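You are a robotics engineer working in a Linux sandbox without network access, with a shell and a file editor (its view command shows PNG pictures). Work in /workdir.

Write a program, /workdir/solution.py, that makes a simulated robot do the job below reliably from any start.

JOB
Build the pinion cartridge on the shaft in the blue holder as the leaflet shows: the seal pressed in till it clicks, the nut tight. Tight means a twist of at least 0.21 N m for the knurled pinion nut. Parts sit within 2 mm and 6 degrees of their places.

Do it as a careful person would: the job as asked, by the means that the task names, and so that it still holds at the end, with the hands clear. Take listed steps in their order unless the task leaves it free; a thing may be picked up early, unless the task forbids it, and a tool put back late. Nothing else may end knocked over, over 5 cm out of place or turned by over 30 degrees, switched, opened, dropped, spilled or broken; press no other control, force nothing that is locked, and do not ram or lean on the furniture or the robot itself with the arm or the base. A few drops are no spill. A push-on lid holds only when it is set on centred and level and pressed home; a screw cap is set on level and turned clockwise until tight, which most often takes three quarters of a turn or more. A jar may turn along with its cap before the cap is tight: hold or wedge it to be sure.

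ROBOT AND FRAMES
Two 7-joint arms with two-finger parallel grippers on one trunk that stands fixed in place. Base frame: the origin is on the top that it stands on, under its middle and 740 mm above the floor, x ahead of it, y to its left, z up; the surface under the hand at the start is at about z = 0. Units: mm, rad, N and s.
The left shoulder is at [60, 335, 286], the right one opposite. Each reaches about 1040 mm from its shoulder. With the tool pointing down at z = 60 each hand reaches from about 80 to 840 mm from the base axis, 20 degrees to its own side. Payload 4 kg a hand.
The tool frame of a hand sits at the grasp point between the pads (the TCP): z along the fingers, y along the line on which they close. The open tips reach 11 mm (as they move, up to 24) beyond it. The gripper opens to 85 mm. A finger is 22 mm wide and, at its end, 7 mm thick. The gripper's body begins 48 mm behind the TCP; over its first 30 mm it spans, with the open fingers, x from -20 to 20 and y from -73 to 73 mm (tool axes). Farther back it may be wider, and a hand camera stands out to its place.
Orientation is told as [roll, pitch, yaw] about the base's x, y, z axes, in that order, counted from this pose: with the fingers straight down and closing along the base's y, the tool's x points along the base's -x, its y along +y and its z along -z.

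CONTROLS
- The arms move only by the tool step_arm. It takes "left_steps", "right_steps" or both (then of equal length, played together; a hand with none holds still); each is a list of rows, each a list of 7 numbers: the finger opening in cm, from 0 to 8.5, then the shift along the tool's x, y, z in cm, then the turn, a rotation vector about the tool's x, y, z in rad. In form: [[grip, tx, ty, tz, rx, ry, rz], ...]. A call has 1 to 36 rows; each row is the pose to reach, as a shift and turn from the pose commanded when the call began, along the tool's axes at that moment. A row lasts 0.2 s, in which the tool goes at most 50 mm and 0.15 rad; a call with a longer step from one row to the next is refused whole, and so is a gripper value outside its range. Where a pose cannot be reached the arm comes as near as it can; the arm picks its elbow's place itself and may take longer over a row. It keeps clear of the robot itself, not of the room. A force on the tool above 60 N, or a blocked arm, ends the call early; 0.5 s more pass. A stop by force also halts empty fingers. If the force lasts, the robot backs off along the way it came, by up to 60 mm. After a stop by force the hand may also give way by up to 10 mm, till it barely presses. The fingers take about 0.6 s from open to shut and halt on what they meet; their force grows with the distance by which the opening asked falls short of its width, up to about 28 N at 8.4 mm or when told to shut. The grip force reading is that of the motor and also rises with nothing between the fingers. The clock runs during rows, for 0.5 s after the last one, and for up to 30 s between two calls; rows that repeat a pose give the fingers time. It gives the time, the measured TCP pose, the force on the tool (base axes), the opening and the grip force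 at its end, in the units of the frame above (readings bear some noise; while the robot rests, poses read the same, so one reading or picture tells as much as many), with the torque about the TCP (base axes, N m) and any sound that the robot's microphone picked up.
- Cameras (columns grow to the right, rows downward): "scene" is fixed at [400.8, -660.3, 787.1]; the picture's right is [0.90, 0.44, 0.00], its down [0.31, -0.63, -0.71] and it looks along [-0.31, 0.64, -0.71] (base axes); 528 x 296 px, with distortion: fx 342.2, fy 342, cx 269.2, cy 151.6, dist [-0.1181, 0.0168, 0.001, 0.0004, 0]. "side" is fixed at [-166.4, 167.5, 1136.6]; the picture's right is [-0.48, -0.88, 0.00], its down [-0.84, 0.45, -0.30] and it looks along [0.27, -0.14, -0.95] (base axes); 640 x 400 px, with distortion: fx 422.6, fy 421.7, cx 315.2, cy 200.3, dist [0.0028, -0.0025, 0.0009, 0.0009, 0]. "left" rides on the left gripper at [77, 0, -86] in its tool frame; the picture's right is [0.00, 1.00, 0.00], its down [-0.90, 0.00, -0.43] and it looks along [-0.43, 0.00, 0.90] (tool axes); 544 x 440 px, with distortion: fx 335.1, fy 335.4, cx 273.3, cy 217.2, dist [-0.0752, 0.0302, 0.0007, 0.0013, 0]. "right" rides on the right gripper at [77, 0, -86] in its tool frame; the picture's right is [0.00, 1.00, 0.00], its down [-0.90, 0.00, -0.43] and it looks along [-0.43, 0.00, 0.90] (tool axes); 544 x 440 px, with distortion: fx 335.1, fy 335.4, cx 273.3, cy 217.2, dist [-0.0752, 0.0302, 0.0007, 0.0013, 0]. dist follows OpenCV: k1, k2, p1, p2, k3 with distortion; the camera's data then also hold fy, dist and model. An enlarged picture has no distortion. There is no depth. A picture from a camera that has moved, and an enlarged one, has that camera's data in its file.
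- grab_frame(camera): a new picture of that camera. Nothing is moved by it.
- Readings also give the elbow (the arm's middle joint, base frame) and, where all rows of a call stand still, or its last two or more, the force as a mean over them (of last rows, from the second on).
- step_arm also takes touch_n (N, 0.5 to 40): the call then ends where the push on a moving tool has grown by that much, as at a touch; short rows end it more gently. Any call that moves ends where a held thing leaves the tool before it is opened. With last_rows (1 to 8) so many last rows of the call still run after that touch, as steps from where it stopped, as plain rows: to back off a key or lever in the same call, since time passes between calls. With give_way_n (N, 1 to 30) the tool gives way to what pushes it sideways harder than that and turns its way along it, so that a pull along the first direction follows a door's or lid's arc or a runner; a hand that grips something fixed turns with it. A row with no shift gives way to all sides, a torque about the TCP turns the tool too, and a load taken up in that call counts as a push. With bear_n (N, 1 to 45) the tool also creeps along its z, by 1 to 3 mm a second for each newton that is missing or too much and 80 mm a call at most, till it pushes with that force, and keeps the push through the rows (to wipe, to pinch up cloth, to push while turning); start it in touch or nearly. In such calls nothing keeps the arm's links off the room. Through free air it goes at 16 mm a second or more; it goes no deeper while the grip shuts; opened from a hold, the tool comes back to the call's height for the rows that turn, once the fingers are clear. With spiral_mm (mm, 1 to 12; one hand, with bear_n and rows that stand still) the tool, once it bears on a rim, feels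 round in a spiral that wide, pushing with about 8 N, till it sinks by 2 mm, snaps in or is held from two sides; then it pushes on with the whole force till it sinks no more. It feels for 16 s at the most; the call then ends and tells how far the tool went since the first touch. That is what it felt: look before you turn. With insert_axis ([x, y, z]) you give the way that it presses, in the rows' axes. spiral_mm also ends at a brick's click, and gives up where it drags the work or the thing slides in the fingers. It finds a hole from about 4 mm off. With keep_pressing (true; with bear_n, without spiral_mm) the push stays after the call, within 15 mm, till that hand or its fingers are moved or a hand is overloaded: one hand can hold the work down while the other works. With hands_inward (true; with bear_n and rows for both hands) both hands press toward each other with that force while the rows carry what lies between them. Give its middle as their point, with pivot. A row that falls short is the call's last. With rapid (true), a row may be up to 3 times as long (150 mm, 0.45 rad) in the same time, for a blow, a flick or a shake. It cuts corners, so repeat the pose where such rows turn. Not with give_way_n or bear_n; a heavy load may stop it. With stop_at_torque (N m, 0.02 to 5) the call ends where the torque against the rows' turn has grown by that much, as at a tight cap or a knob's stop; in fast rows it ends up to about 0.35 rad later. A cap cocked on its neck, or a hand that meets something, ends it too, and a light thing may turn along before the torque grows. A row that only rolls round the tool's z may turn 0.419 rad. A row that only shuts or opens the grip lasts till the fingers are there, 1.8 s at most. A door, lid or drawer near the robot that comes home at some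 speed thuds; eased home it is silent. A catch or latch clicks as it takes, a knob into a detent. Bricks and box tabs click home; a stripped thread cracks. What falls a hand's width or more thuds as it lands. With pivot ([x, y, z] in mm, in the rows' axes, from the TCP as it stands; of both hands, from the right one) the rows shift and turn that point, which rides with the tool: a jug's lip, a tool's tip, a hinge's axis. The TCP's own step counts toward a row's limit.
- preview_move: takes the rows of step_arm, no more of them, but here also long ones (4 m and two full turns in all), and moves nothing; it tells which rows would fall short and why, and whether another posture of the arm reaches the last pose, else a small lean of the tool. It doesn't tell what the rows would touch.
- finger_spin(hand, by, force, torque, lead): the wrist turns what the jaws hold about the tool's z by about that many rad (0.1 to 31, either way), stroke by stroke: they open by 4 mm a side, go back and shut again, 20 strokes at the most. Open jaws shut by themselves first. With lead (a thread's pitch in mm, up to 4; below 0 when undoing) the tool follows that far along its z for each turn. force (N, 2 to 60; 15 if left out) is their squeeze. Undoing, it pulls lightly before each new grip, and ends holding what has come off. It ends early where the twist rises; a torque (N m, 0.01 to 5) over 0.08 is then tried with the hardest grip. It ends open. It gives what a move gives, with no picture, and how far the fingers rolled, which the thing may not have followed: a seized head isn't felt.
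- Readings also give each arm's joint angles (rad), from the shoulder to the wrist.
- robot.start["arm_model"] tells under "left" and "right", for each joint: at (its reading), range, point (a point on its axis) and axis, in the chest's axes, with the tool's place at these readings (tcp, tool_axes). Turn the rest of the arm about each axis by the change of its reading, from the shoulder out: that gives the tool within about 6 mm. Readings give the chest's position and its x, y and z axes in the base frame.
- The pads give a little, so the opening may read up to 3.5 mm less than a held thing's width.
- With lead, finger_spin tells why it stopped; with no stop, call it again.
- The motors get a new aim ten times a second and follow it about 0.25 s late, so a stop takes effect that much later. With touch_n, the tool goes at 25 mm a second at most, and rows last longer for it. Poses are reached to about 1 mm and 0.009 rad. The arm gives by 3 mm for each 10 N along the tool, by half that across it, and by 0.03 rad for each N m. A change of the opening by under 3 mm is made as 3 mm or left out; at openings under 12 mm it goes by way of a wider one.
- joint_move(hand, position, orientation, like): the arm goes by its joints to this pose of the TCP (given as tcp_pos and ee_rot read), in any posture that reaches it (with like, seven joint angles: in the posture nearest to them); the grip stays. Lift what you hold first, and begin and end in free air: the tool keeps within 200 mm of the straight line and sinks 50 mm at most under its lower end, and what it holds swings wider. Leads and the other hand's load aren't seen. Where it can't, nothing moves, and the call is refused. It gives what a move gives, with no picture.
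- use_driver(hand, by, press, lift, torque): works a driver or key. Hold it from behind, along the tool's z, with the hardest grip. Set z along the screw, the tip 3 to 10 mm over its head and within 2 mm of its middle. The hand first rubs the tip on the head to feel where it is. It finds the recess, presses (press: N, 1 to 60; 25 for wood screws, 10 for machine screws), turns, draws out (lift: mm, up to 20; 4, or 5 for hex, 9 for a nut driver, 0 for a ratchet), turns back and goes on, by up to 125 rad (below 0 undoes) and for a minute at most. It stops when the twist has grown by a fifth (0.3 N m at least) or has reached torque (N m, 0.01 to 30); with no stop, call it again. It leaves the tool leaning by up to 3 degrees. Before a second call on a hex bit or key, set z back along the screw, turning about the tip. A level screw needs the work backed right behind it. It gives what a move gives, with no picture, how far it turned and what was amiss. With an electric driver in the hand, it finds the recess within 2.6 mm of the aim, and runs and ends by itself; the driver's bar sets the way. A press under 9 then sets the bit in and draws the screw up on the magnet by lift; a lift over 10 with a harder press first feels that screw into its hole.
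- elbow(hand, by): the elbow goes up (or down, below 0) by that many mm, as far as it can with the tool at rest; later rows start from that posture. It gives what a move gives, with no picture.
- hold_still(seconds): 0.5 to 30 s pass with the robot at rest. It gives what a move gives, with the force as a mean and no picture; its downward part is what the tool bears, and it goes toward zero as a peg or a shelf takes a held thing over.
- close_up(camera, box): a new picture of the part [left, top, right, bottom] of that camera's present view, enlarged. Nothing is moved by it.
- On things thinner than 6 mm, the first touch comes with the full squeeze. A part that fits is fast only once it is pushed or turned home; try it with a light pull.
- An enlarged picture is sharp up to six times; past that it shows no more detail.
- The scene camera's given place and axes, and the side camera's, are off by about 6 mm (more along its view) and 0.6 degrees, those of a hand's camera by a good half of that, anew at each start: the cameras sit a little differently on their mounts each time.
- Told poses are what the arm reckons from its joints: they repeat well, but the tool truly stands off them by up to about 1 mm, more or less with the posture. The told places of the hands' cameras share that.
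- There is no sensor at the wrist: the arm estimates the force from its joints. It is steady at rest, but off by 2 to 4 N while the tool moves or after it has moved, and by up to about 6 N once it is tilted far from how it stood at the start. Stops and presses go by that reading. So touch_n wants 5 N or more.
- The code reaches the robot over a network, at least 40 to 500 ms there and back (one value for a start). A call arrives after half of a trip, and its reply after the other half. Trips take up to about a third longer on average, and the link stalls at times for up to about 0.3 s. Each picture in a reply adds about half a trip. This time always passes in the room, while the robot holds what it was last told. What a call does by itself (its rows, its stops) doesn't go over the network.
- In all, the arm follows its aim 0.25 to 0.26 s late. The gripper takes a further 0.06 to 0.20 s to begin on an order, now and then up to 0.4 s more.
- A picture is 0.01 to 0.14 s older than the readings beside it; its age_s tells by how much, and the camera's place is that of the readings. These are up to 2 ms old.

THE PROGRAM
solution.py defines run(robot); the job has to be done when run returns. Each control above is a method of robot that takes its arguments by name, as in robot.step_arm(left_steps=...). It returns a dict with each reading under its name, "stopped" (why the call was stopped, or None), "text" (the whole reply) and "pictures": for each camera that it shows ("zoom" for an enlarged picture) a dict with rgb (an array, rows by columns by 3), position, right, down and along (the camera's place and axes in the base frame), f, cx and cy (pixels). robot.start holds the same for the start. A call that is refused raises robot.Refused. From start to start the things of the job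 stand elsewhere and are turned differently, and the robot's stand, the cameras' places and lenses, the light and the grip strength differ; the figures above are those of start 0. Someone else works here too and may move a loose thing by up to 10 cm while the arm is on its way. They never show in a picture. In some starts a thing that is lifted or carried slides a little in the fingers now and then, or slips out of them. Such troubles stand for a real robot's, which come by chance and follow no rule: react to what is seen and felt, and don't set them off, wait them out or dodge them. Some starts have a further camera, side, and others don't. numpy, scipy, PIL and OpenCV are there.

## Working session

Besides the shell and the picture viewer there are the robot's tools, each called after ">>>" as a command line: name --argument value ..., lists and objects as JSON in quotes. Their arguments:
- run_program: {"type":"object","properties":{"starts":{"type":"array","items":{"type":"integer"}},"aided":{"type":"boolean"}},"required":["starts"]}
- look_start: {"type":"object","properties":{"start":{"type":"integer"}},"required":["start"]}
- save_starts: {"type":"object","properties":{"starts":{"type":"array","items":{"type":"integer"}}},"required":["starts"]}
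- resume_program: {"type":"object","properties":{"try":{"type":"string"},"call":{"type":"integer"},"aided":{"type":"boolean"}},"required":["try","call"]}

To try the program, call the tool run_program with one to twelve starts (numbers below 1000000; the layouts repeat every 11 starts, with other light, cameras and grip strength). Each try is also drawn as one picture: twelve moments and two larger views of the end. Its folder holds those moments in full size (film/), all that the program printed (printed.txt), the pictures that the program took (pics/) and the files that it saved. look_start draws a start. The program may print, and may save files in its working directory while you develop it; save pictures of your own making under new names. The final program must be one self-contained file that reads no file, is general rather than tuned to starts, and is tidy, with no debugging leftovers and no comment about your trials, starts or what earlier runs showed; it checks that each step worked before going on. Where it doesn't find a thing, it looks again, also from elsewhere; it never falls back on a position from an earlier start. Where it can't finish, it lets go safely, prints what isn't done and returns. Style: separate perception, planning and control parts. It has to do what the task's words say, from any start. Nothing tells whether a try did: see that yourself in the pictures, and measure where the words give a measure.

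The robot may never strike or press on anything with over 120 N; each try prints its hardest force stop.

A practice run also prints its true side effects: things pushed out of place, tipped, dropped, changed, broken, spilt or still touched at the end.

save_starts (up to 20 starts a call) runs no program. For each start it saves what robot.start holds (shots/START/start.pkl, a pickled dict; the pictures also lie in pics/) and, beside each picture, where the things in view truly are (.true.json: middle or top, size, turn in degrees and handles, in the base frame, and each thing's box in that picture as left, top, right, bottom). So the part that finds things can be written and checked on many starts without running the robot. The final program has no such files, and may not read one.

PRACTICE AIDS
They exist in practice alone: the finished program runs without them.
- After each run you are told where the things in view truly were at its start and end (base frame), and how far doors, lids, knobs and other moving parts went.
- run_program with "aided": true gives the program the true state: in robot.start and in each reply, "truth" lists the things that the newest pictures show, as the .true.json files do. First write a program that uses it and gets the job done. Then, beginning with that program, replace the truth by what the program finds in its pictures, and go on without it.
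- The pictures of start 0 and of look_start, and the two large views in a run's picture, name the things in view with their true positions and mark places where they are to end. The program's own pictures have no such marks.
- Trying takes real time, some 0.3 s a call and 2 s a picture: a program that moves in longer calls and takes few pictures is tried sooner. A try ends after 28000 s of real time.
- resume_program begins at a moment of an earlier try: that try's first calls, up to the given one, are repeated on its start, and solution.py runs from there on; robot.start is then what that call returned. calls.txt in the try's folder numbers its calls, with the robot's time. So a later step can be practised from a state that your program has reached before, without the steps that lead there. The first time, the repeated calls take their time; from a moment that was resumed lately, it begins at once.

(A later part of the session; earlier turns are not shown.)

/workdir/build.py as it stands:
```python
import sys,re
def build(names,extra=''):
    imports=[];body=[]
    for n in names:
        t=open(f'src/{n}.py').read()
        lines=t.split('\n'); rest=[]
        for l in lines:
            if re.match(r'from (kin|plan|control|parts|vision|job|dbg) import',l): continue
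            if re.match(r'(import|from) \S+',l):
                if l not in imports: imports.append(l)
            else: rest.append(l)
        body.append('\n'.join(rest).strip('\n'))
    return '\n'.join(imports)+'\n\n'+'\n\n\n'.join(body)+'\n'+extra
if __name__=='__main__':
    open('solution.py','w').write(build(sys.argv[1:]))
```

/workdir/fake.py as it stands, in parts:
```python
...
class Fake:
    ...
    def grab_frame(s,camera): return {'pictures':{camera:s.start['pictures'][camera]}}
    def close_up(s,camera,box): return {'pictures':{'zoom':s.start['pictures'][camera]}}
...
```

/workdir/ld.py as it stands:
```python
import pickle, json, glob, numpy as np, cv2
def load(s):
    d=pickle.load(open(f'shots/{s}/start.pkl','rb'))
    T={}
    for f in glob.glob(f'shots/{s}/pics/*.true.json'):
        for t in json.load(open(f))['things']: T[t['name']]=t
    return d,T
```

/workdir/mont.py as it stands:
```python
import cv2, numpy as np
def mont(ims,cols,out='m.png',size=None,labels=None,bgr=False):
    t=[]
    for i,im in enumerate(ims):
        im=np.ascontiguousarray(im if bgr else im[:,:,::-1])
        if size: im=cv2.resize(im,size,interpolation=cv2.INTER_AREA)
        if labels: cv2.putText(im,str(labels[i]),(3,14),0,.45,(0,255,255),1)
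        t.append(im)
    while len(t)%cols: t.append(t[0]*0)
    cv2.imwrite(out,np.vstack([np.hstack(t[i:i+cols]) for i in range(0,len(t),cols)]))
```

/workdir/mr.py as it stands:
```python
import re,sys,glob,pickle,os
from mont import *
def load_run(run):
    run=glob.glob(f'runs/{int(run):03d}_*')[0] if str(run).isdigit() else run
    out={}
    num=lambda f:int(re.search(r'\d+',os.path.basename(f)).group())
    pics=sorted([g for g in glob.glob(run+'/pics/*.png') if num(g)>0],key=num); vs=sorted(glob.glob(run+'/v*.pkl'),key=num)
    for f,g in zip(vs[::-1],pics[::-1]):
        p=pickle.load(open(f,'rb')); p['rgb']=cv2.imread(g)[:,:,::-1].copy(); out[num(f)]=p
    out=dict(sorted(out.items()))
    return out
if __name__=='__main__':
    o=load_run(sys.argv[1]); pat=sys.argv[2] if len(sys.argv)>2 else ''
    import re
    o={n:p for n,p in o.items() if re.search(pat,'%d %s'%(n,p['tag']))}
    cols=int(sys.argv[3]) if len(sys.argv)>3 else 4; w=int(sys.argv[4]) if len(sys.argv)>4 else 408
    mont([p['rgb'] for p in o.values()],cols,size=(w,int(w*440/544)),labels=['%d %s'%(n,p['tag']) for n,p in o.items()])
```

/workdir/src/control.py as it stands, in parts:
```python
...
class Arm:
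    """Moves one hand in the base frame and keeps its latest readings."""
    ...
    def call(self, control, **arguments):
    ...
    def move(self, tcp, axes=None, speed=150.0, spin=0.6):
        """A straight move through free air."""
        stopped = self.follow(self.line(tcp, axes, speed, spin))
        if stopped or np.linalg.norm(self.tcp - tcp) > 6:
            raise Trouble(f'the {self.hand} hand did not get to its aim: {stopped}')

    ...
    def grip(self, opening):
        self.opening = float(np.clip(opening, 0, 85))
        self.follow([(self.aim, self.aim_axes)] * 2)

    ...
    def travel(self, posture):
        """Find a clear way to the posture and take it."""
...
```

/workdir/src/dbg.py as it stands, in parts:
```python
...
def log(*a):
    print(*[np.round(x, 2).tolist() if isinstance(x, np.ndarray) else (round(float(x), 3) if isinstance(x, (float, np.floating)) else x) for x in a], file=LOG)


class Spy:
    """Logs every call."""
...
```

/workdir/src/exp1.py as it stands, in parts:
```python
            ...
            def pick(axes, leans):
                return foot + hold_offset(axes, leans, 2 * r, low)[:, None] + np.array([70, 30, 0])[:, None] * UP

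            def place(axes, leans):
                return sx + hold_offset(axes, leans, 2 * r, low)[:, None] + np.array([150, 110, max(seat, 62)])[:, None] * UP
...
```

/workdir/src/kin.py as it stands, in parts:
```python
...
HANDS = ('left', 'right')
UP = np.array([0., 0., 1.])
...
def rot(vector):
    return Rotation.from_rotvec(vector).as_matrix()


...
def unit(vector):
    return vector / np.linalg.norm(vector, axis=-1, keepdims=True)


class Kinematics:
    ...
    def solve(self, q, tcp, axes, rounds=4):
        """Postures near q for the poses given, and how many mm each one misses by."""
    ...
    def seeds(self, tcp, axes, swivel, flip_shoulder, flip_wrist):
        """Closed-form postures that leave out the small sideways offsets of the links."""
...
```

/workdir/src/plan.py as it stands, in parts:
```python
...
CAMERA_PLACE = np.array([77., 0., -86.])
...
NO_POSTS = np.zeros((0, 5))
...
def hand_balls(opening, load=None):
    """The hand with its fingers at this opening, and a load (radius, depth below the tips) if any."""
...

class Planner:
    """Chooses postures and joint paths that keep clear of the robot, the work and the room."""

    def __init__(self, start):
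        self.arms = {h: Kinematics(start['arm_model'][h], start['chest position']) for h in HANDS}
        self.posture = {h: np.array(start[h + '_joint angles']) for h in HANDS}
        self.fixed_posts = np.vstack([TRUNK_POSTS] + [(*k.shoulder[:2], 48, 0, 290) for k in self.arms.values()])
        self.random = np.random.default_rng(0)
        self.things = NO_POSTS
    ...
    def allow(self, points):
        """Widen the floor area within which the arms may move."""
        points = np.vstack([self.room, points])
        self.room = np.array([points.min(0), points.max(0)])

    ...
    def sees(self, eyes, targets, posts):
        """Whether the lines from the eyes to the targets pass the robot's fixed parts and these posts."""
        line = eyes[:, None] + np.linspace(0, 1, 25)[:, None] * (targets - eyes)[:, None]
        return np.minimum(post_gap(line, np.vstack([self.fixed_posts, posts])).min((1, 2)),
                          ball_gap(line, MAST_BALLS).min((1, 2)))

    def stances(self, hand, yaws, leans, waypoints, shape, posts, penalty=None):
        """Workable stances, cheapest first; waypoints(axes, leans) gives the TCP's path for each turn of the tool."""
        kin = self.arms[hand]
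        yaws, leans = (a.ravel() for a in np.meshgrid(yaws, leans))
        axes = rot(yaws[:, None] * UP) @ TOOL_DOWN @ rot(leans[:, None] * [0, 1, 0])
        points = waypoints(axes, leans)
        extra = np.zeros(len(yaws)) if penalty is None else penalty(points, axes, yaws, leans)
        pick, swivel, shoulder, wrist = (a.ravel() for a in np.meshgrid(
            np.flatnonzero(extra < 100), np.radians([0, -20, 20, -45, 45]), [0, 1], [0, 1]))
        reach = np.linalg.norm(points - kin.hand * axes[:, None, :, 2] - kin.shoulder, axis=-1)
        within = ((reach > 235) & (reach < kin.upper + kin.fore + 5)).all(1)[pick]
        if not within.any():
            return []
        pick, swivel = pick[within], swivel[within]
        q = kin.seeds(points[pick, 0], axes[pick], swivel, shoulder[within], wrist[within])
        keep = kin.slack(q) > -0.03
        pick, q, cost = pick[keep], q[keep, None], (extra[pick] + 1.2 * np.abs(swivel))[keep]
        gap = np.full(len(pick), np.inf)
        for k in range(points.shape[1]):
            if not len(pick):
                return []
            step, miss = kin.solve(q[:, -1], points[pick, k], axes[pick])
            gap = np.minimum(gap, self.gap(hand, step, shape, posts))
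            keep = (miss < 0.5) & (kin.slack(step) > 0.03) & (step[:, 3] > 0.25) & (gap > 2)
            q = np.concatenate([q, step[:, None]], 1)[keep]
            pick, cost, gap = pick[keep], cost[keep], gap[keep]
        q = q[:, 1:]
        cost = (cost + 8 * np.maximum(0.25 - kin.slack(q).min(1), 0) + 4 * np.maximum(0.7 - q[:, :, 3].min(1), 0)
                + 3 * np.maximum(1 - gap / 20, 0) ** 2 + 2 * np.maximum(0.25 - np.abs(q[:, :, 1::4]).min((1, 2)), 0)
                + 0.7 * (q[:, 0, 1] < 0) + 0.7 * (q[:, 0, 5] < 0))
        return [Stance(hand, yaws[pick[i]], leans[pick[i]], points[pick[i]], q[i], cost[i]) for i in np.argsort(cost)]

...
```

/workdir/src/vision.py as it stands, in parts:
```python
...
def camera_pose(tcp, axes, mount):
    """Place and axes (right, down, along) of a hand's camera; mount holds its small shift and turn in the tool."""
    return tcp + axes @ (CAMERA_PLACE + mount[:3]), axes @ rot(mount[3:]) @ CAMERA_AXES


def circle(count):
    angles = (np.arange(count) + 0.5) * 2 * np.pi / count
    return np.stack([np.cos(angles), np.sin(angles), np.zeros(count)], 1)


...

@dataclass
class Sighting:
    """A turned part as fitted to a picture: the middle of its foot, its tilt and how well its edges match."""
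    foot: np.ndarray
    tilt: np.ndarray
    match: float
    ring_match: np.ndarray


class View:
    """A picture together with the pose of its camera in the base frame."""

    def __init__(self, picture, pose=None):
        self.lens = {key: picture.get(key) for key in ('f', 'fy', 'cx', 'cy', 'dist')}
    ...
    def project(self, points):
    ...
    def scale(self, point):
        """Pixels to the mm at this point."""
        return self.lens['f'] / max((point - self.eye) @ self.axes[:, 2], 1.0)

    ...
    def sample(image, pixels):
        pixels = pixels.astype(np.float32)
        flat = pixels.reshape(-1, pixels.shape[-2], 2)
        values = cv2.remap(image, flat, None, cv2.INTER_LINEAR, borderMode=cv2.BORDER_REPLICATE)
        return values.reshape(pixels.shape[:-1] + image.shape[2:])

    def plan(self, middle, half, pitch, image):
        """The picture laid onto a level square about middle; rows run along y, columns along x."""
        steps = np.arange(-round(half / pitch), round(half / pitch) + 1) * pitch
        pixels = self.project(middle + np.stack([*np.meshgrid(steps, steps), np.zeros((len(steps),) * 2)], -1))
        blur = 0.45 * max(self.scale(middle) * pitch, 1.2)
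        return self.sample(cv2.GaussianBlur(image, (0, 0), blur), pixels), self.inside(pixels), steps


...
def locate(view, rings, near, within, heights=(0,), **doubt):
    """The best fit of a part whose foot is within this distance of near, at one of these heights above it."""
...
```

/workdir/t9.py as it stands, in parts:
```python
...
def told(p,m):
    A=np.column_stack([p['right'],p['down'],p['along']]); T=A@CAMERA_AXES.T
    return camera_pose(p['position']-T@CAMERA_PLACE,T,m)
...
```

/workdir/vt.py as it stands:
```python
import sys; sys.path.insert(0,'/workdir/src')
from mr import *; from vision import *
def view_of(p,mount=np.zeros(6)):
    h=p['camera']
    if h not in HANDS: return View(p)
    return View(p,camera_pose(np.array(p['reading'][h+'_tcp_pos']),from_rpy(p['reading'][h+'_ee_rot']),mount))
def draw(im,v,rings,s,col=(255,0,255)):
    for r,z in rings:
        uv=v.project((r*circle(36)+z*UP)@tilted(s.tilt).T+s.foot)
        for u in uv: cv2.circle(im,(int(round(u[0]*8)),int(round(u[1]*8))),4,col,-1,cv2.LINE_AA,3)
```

```bash
cd /workdir && python3 - <<'E'
t=open('src/plan.py').read()
a=t.index("@dataclass\nclass Stance"); b=t.index("class Planner")
t=t[:a]+'''@dataclass
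class Stance:
    """A way for one hand to do something: the tool's place and axes and the arm's posture at each waypoint."""
    hand: str
    yaw: float
    lean: float
    points: np.ndarray
    turns: np.ndarray
    postures: np.ndarray
    cost: float


'''+t[b:]
t=t.replace('''waypoints(axes, leans) gives the TCP's path for each turn of the tool."""''','''waypoints(axes, leans) gives the TCP's places and the tool's axes."""''')
t=t.replace('''        points = waypoints(axes, leans)
''','''        points, turns = waypoints(axes[:, None], leans[:, None])
        turns = np.broadcast_to(turns, points.shape + (3,))
''')
t=t.replace("penalty(points, axes, yaws, leans)","penalty(points, turns, yaws, leans)")
t=t.replace("points - kin.hand * axes[:, None, :, 2] - kin.shoulder","points - kin.hand * turns[..., 2] - kin.shoulder")
t=t.replace("kin.seeds(points[pick, 0], axes[pick],","kin.seeds(points[pick, 0], turns[pick, 0],")
t=t.replace("kin.solve(q[:, -1], points[pick, k], axes[pick])","kin.solve(q[:, -1], points[pick, k], turns[pick, k], 6)")
t=t.replace("return [Stance(hand, yaws[pick[i]], leans[pick[i]], points[pick[i]], q[i], cost[i]) for i in np.argsort(cost)]",
"return [Stance(hand, yaws[pick[i]], leans[pick[i]], points[pick[i]], turns[pick[i]], q[i], cost[i])\n                for i in np.argsort(cost)]")
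open('src/plan.py','w').write(t)
E
cat > src/scout.py <<'E'
from scipy.optimize import least_squares
from control import *
from vision import *

SHAFT_TOP = 132.0
TIP_RINGS = [(5.6, 0.0)]
ALL_YAWS = np.radians(np.arange(-180, 180, 15))


def fit_mount(shots):
    """The camera's shift and turn on its mount, from (tcp, axes, seen) shots of the shaft's tip."""
    def misses(x):
        rows = []
        for tcp, axes, seen in shots:
            eye, camera = camera_pose(tcp, axes, x[:6])
            rows.append(((x[6:] - eye) @ camera - seen) / [0.2, 0.2, 0.5])
        return np.concatenate(rows + [x[:3] / 4, x[3:6] / 0.006, [(x[8] - SHAFT_TOP) / 0.2]])
    eye, camera = camera_pose(*shots[0][:2], np.zeros(6))
    found = least_squares(misses, [0] * 6 + list(eye + camera @ shots[0][2]), x_scale='jac')
    return found.x[:6], found.x[6:], np.abs(found.fun[:-7]).max()


class Scout:
    """Takes the hand cameras to where they are needed."""

    def __init__(self, robot, planner, arms):
        self.robot, self.planner, self.arms = robot, planner, arms
        self.mounts = {}

    def look(self, arm, point=None, radius=None):
        """A picture from the resting hand; enlarged about a point if one is given."""
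        arm.call('hold_still', seconds=0.5)
        pose = camera_pose(arm.tcp, arm.axes, self.mounts.get(arm.hand, np.zeros(6)))
        if point is None:
            return View(self.robot.grab_frame(camera=arm.hand)['pictures'][arm.hand], pose)
        whole = View(self.robot.start['pictures'][arm.hand], pose)
        size = np.array(whole.rgb.shape[1::-1])
        half = size / 2 * np.clip(2 * radius * whole.scale(point) / size[1], 1 / 6, 0.99)
        middle = np.clip(whole.project(point), half, size - half)
        box = [int(round(v)) for v in (*(middle - half), *(middle + half))]
        return View(self.robot.close_up(camera=arm.hand, box=box)['pictures']['zoom'], pose)

    def calibration_stances(self, hand, tip, roll):
        rolls = np.array([0, roll, 0, -roll, 0, 0, 0])[:, None] * UP
        sights = np.array([(10, 0, 62)] * 4 + [(10, 35, 62), (10, -35, 62), (-10, 0, 125)], float)

        def waypoints(axes, leans):
            turns = axes @ rot(rolls)
            return tip - (turns @ sights[..., None])[..., 0], turns
        posts = np.vstack([self.planner.things, self.planner.tower])
        return self.planner.stances(hand, ALL_YAWS, np.radians([0, 10, 20, 30, 40]), waypoints, hand_balls(85), posts)

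    def calibrate(self, arm, tip):
        """Learn how the hand's camera sits, from several views of the shaft's tip; returns the tip's place."""
        planner = self.planner
        stances = self.calibration_stances(arm.hand, tip, 0.55) or self.calibration_stances(arm.hand, tip, 0.3)
        stance = min(stances, key=lambda s: s.cost + 0.3 * planner.travel(s.postures[0], planner.posture[arm.hand]))
        arm.grip(85)
        arm.travel(stance.postures[0])
        shots = []
        for k, (tcp, axes) in enumerate(zip(stance.points, stance.turns)):
            arm.move(tcp, axes)
            if k == 2:
                continue
            view = self.look(arm, tip, 18 if k else 30)
            seen = locate(view, TIP_RINGS, tip, 8 if k else 16, (-5, 0, 5), rise=10)
            if seen.match > 0.7:
                tip = seen.foot
                shots.append((arm.tcp, arm.axes, (seen.foot - view.eye) @ view.axes))
        mount, tip, miss = fit_mount(shots)
        log('mount', arm.hand, len(shots), mount[:3], 1000 * mount[3:], tip, miss)
        self.mounts[arm.hand] = mount
        return tip
E
cat > src/exp3.py <<'E'
from dbg import *
from scout import *
NAMES = ['brass depth shim', 'large bearing cone', 'large bearing cup', 'black spacer sleeve', 'red bearing cage', 'small bearing cup', 'small bearing cone', 'black oil slinger', 'green oil seal', 'splined drive flange', 'pinion washer', 'knurled pinion nut']


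def run(robot):
    robot = Spy(robot)
    pl = Planner(robot.start)
    arms = {h: Arm(robot, pl, h) for h in HANDS}
    sc = Scout(robot, pl, arms)
    T = robot.truth
    sx = np.array(T['pinion shaft']['centre'][:2] + [132.])
    pl.tower = np.array([(*sx[:2], 13, 0, 136), (*sx[:2], 70, 0, 45)])
    pl.things = np.array([(*T[n]['centre'][:2], T[n]['size'][0] / 2, 0, T[n]['foot_top_z'][1]) for n in NAMES])
    pl.strip = np.array([0, 380.])
    pl.allow(sx[:2] + [[-330, -420], [330, 420]])
    arm = arms['right']
    for k in range(2):
        robot.tag = 'calib'
        sc.mounts = {}
        sc.calibrate(arm, sx)
    pickle.dump(sc.mounts, open('mounts.pk', 'wb'))
    for n in ['pinion shaft'] + NAMES:
        t = T[n]
        mid = np.array(t['centre'], float) if 'shaft' not in n else sx - 20 * UP
        r = t['size'][0] / 2 + 5 if 'shaft' not in n else 30
        if 'cage' in n:
            r = 55
        for leans in ([22, 26, 30], [-12, -6, 0]):
            def way(axes, leans):
                return mid - axes @ np.array([10, 0, 75 + (30 if 'cage' in n else 0)]), axes
            st = pl.stances('right', ALL_YAWS, np.radians(leans), way, hand_balls(85), np.vstack([pl.things, pl.tower]),
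                            lambda p, a, y, l: 200. * (pl.sees(p[:, 0] + a[:, 0] @ CAMERA_PLACE, mid, pl.tower if 'shaft' not in n else NO_POSTS) < r))
            st.sort(key=lambda s: s.cost + pl.travel(s.postures[0], pl.posture['right']))
            for s in st[:3]:
                try:
                    arm.travel(s.postures[0])
                    robot.tag = n
                    sc.look(arm, mid, r)
                    break
                except Trouble as e:
                    log(e)
E
sed -i 's/(kin|plan|control|parts|vision|job|dbg)/(kin|plan|control|parts|vision|scout|job|dbg)/' build.py
python3 build.py kin plan control vision dbg scout exp3; python3 fake.py 0 2>&1 | tail -3
```

```text
    eye, camera = camera_pose(*shots[0][:2], np.zeros(6))
                               ~~~~~^^^
IndexError: list index out of range
```

>>> run_program --starts '[0]' --aided true

```text
start 0: the program ran to its end; ended at 154 s after 116 calls; force stops 0; side effects: none; picture: runs/017_start0/film.png
truly, at the start (base frame, mm): brass depth shim middle [57.0, 237.0, 16.0], turned -101.0 degrees; large bearing cone middle [201.0, 56.0, 8.0], turned -56.0 degrees; large bearing cup middle [142.0, 145.0, 7.0], turned -68.0 degrees; black spacer sleeve middle [163.0, 240.0, 11.0], turned -126.0 degrees; red bearing cage middle [319.0, 92.0, 30.0], turned -87.0 degrees; small bearing cup middle [164.0, -121.0, 6.0], turned -93.0 degrees; small bearing cone middle [151.0, -262.0, 8.0], turned -102.0 degrees; black oil slinger middle [45.0, 176.0, 16.0], turned -101.0 degrees; splined drive flange middle [255.0, -227.0, 13.0], turned -62.0 degrees; pinion washer middle [33.0, 119.0, 17.0], turned -101.0 degrees; green oil seal middle [90.0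, -81.0, 6.0], turned -75.0 degrees; knurled pinion nut middle [158.0, -329.0, 8.0], turned -62.0 degrees; pinion leaflet middle [514.0, -67.0, 133.0], turned -84.0 degrees; pinion shaft middle [180.0, -30.0, 70.0], turned -90.0 degrees; white tray middle [305.0, 585.0, 13.0], turned -90.0 degrees
truly, at the end (base frame, mm): brass depth shim middle [57.0, 237.0, 16.0], turned -101.0 degrees; large bearing cone middle [201.0, 56.0, 8.0], turned -56.0 degrees; large bearing cup middle [142.0, 145.0, 7.0], turned -68.0 degrees; black spacer sleeve middle [163.0, 240.0, 11.0], turned -126.0 degrees; red bearing cage middle [319.0, 92.0, 30.0], turned -87.0 degrees; small bearing cup middle [164.0, -121.0, 6.0], turned -93.0 degrees; small bearing cone middle [151.0, -262.0, 8.0], turned -102.0 degrees; black oil slinger middle [45.0, 176.0, 16.0], turned -101.0 degrees; splined drive flange middle [255.0, -227.0, 13.0], turned -62.0 degrees; pinion washer middle [33.0, 119.0, 17.0], turned -101.0 degrees; green oil seal middle [90.0, -81.0, 6.0], turned -75.0 degrees; knurled pinion nut middle [158.0, -329.0, 8.0], turned -62.0 degrees; pinion shaft middle [180.0, -30.0, 70.0], turned -90.0 degrees; pinion leaflet middle [514.0, -67.0, 133.0], turned -84.0 degrees; white tray middle [305.0, 585.0, 13.0], turned -90.0 degrees
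```

```bash
cd /workdir && grep -E "mount|REF|no clear|stopped" runs/017_start0/log.txt | cut -c1-200; python3 mr.py 17 '' 8 240
```

```text
mount right 6 [-0.43, -3.39, -6.55] [0.64, 8.25, -0.9] [180.34, -29.85, 131.98] 0.769
mount right 6 [-0.95, -3.41, -6.78] [-0.27, 9.16, -1.74] [180.78, -29.93, 131.98] 0.884
```

```bash
cd /workdir && cat > t10.py <<'E'
from vt import *; from scipy import ndimage as ndi
o=load_run(17); M=pickle.load(open('runs/017_start0/mounts.pk','rb'))['right']
G={'pinion shaft':([(5.6,132)],0,(90,134),14),'brass depth shim':([(19,1),(13.1,1)],15,(-3,4),21),'large bearing cone':([(13.5,16),(16.5,16),(25,3)],0,(-2,19),27),
'large bearing cup':([(20,13),(25,13)],0,(-2,16),28),'black spacer sleeve':([(16.3,22)],0,(-2,25),19),'red bearing cage':([(26.2,59),(29.5,59)],0,(-2,62),43),
'small bearing cup':([(20,12),(22.5,12)],0,(-2,15),26),'small bearing cone':([(22.5,15),(11.2,15)],0,(-2,18),25),'black oil slinger':([(21,2),(10.5,2)],15,(-3,5),23),
'green oil seal':([(28,10),(20,10)],0,(-2,16),30),'splined drive flange':([(28,25)],0,(-2,28),30),'pinion washer':([(15,3),(8,3)],15,(-3,6),17),'knurled pinion nut':([(7.25,16),(15,16)],0,(-2,19),18)}
def lathe(v,c,rs,zs,n=144):
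    im=cv2.GaussianBlur(v.tone,(0,0),.9); gx=cv2.Sobel(im,cv2.CV_32F,1,0)/8; gy=cv2.Sobel(im,cv2.CV_32F,0,1)/8; out=[]
    for z in zs:
        uv=v.project(c+rs[:,None,None]*circle(n)+z*UP); t=unit(np.roll(uv,-1,1)-np.roll(uv,1,1))
        X,Y=v.sample(gx,uv),v.sample(gy,uv)
        gn=np.linalg.norm(X*t[...,1:]-Y*t[...,:1],axis=2); gt=np.linalg.norm(X*t[...,:1]+Y*t[...,1:],axis=2)
        e=np.clip(gn-3*gt,0,None); out.append((e/(e+.03)).mean(1))
    return np.array(out)
if __name__=='__main__':
  for name,(rings,z0,(za,zb),rm) in G.items():
    for n,p in o.items():
        if p['tag']!=name: continue
        t={t['name']:t for t in p['truth']}[name]; v=view_of(p,M)
        s=locate(v,rings,np.array(t['centre'][:2]+[z0],float),4,(0,),rise=3)
        rs=np.arange(4,rm,.05); zs=np.arange(za,zb,.1); L=lathe(v,s.foot,rs,zs)
        pk=np.argwhere((L==ndi.maximum_filter(L,(13,13)))); pk=sorted(pk,key=lambda p:-L[p[0],p[1]])[:8]
        ang=np.degrees(np.arccos(unit(v.eye-s.foot)[2]))
        print(name[-12:],'%.0f'%ang,(s.foot-(t['centre'][:2]+[z0])).round(1),s.ring_match.round(1),' '.join('(%.2f,%.1f|%.0f)'%(rs[j],zs[i],100*L[i,j]) for i,j in sorted(pk,key=lambda p:-p[1]) if L[i,j]>.16))
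E
python3 t10.py
```

```text
pinion shaft 1 [0.7 0.1 0.1] [1.] (11.65,90.0|62) (11.20,100.3|54) (8.30,114.4|47) (8.15,117.5|46) (7.95,120.9|44) (7.90,121.7|44) (5.65,130.9|87) (5.60,132.0|87)
pinion shaft 13 [-1.3  0.7  6.2] [0.6] (9.95,95.2|22) (9.85,94.4|22) (9.05,91.3|22) (9.05,124.9|20) (6.50,130.1|30) (5.95,116.5|20) (5.75,132.0|37) (4.00,109.7|21)
s depth shim 1 [-1.   0.3 -2.2] [1. 1.] (19.00,1.2|89) (13.10,0.5|88)
s depth shim 34 [-0.   2.  -1.6] [0.8 0.9] (20.25,2.5|18) (19.45,0.3|62) (13.05,1.0|71) (10.10,3.7|19)
 bearing cup 1 [0.1 0.7 0.2] [1. 1.] (25.90,12.8|47) (25.00,13.2|89) (19.90,13.5|92)
 bearing cup 21 [-0.3  1.5  0.3] [0.9 0.7] (26.10,1.1|23) (26.05,12.0|41) (25.05,12.9|46) (23.20,-0.6|29) (22.55,0.9|30) (21.00,4.1|21) (19.95,13.0|73) (18.80,8.4|31)
pacer sleeve 1 [-1.   0.6 -0.3] [1.] (17.00,13.2|74) (16.30,22.0|87) (15.05,-0.8|56) (15.00,-0.1|56) (13.70,22.0|84) (12.85,21.8|85) (12.70,3.7|48)
pacer sleeve 20 [-0.8  1.  -0.2] [1.] (16.30,22.0|79) (16.20,0.2|27) (13.70,22.5|49) (13.00,0.9|25) (12.85,21.6|60) (11.15,5.4|21) (9.40,9.4|23) (9.05,10.1|23)
bearing cage 3 [-0.4  0.8 -0.2] [1. 1.] (40.35,11.7|70) (29.50,58.6|88) (27.35,48.0|71) (26.20,59.3|91) (25.25,58.0|64) (23.70,34.2|62) (20.45,33.6|60) (20.30,13.4|62)
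bearing cage 16 [ 0.1  1.  -0.2] [1. 1.] (29.40,58.8|76) (28.20,51.9|49) (26.25,59.1|86) (25.90,56.4|66) (25.25,58.0|66) (24.90,51.5|49) (24.05,48.4|53) (20.60,32.7|53)
bearing cone 8 [2.  1.9 1.2] [1. 1.] (22.55,14.9|87) (10.95,15.1|91) (10.65,9.3|50) (10.20,14.2|37) (10.10,1.3|53) (10.05,12.5|37) (9.80,-1.2|28) (9.50,5.0|30)
 oil slinger 5 [-1.1  0.3 -0.5] [1.  0.9] (21.20,-0.5|75) (21.05,1.9|84) (20.60,4.4|78) (10.40,2.3|70) (9.80,0.3|17)
 oil slinger 21 [-0.9  0.8 -0.5] [1.  0.8] (21.05,1.8|78) (10.40,2.3|56) (10.20,1.4|55) (9.75,0.1|27) (8.75,-2.9|24) (8.65,4.9|27)
een oil seal 21 [-0.5  1.3 -0. ] [1. 1.] (28.05,9.8|66) (20.00,10.2|78) (18.40,3.6|33) (18.10,13.8|46) (16.45,7.6|41) (16.35,13.2|60) (15.25,3.5|35) (15.20,10.7|73)
drive flange 1 [ 1.4  0.1 -1.7] [1.] (29.75,15.4|74) (28.00,24.9|84) (10.65,23.9|52) (10.55,25.4|52) (10.50,1.0|40) (10.45,26.4|52) (10.45,1.9|40) (10.40,2.7|40)
drive flange 31 [ 1.2 -0.5 -0.9] [0.9] (28.30,17.2|24) (28.00,25.1|62) (27.40,22.7|23) (10.50,24.9|52) (9.55,23.3|30) (9.45,26.6|30) (8.55,25.0|34) (8.05,20.6|24)
inion washer 1 [ 0.1  0.6 -4.1] [1. 1.] (15.00,3.1|91) (8.00,2.5|92) (7.95,3.5|92)
inion washer 21 [ 0.5  1.2 -1.2] [0.9 0.6] (15.05,2.7|64) (7.45,2.9|62) (7.15,1.4|45) (6.35,5.7|25) (5.95,4.3|18) (5.90,-2.4|26) (5.00,0.4|16)
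d pinion nut 7 [2.7 1.1 0.2] [1. 1.] (15.95,11.3|29) (14.95,16.2|37) (14.95,18.2|32) (7.25,16.0|90) (7.15,1.5|34) (6.65,8.4|45) (6.45,6.0|40) (6.05,1.9|32)
```

View /workdir/m.png

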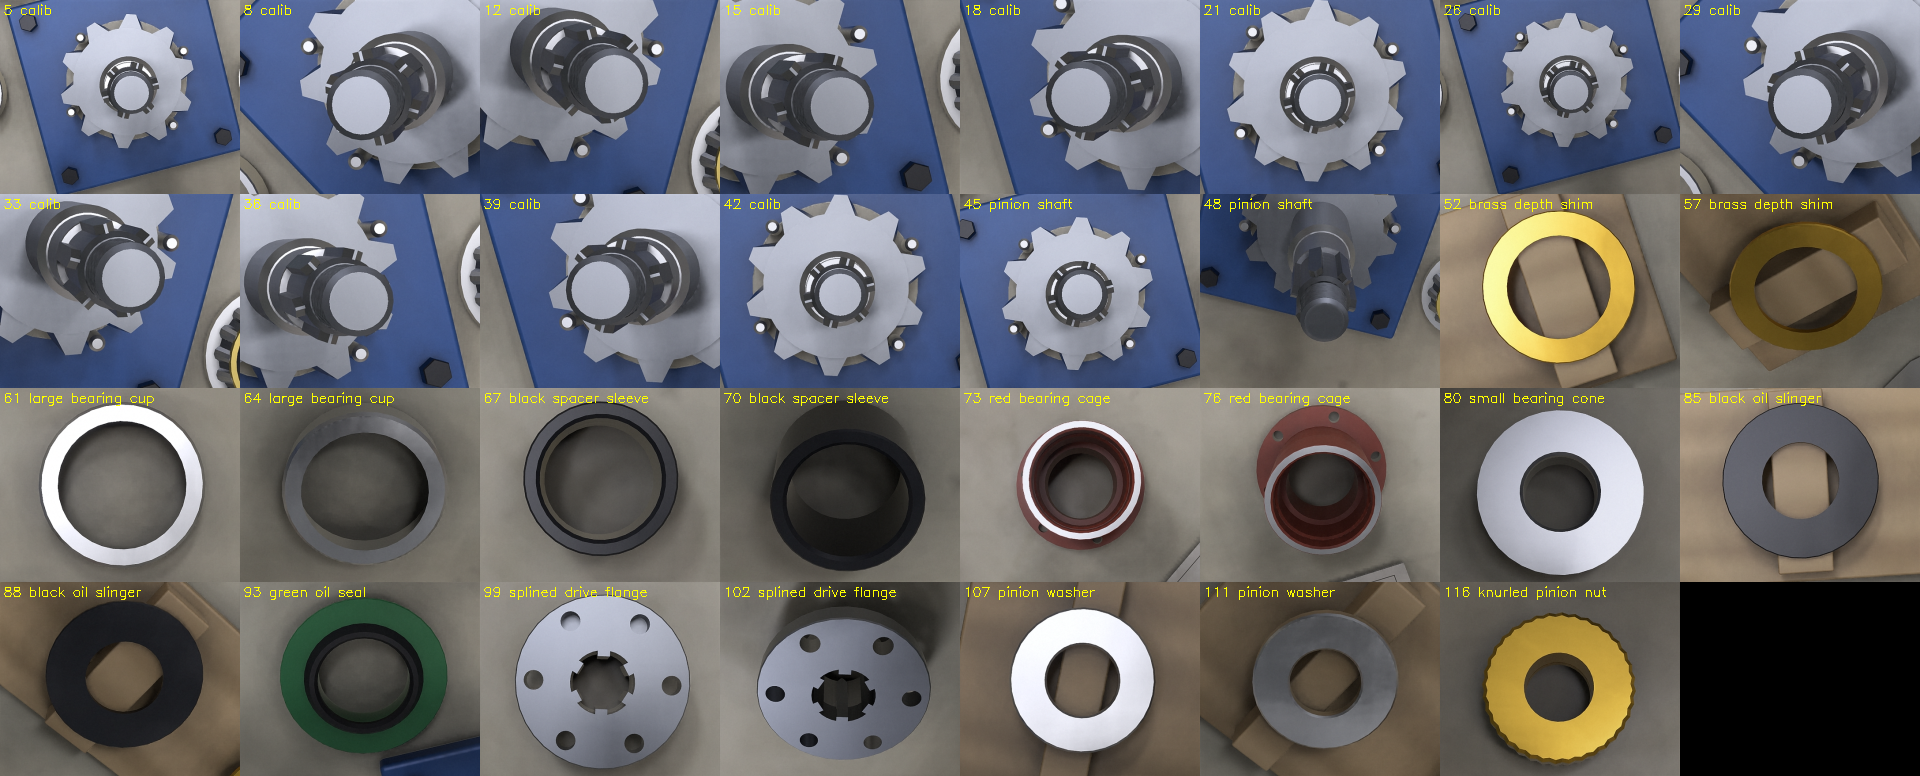

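```bash
cd /workdir && cat > t11.py <<'E'
from t10 import *; from t9 import told
from scipy.signal import find_peaks
def radial(v,c,rm,tag):
    rs=np.arange(3,rm,.02); im=cv2.GaussianBlur(v.tone,(0,0),.8)
    def prof(c):
        P=v.sample(im,v.project(c+rs[:,None,None]*circle(180))); d=(P[6:]-P[:-6])/.12
        return np.median(np.linalg.norm(d,axis=2),1),np.median(d.sum(2),1)
    g,sg=prof(c); pk=find_peaks(g,prominence=.06)[0]
    print(tag,'H %.0f'%(v.eye[2]-c[2]),' '.join('%.2f%s%.1f'%(rs[i+3],'+' if sg[i]>0 else '-',g[i]) for i in pk))
TOP={'brass depth shim':([(18.8,1),(13,1)],15),'large bearing cone':([(13.5,16),(16.5,16)],0),'large bearing cup':([(20,13),(25,13)],0),'black spacer sleeve':([(16.3,22),(13.7,22)],0),'red bearing cage':([(26.2,59),(29.5,59)],0),
'small bearing cup':([(20.2,12),(22.5,12)],0),'small bearing cone':([(22.5,15),(11,15)],0),'black oil slinger':([(21,2),(10.4,2)],15),'green oil seal':([(28,10),(20,10)],0),'splined drive flange':([(27.8,25)],0),'pinion washer':([(14.7,3),(7.8,3)],15),'knurled pinion nut':([(7.25,16)],0),'pinion shaft':([(5.6,132)],0)}
from ld import load
T=load(0)[1]; g=pickle.load(open('runs/007_start0/geo1.pkl','rb')); m7=np.array([0.4689, -2.3893, -5.6873, 0.0007, 0.0021, -0.0017])
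for name,(rings,z0) in TOP.items():
    vs=[view_of(p,M) for p in o.values() if p['tag']==name][:1]+[View(p,told(p,m7)) for k,p in g.items() if k==(name,10)]
    for v in vs:
        s=locate(v,rings,np.array(T[name]['centre'][:2]+[z0],float),4,(0,),rise=3); c=s.foot+rings[0][1]*UP; zt=z0+rings[0][1]
        c=v.eye+(c-v.eye)*(v.eye[2]-zt)/(v.eye[2]-c[2])
        radial(v,c,rings[-1][0]+12,'%s %.0fdeg dz %.1f'%(name[-12:],np.degrees(np.arccos(unit(v.eye-c)[2])),s.foot[2]-z0))
E
python3 t11.py
```

```text
s depth shim 1deg dz -0.5 H 180 12.90+3.1 18.80-3.5 19.06+1.7
bearing cone 10deg dz 1.0 H 273 12.72-0.3 13.54+2.0 16.58-1.8 17.22+0.8 17.56+1.0 19.52-1.0
 bearing cup 1deg dz 0.2 H 174 19.98+3.8 25.08-2.8 25.90+0.5
 bearing cup 10deg dz -0.4 H 275 19.94+2.5 24.98-1.3 25.98+0.3
pacer sleeve 2deg dz -0.3 H 169 11.06-0.1 12.80-2.5 13.68+2.6 15.92-2.0 16.26+3.6
bearing cage 4deg dz -0.2 H 179 19.34-0.1 24.08+0.2 25.04+0.4 26.22+2.1 29.42-1.6
bearing cage 11deg dz -0.8 H 252 22.92-0.1 25.00+0.4 26.18+2.5 29.36-1.8
 bearing cup 10deg dz -0.0 H 285 22.54-0.2 24.86+0.1
bearing cone 8deg dz 1.3 H 171 10.24-0.3 11.04+3.6 22.70-2.5
 oil slinger 5deg dz -0.2 H 179 10.20-0.5 10.38+1.2 20.70-2.0 20.96+2.6
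een oil seal 22deg dz -0.0 H 164 15.42-0.8 19.98+1.4 27.96+0.9
een oil seal 10deg dz -0.9 H 287 14.02-0.1 16.92+0.1 18.24+0.3
drive flange 2deg dz -0.5 H 168 8.64+0.7 10.42+1.6 27.72-2.2 28.06+1.5
drive flange 11deg dz 0.1 H 279 
inion washer 1deg dz -0.3 H 179 5.82-0.1 7.36+0.6 7.80+5.2 14.68-4.9 15.04+0.6
inion washer 10deg dz -1.3 H 280 7.34+0.6 7.72+1.2 14.62-1.3 15.02+0.4
d pinion nut 8deg dz 0.2 H 170 5.40-0.1 7.26+4.1 14.96-2.5 15.06-2.2 15.72+0.8
pinion shaft 1deg dz 0.1 H 160 5.60-2.9 6.80-0.3 7.64+0.3 8.40+0.2
```

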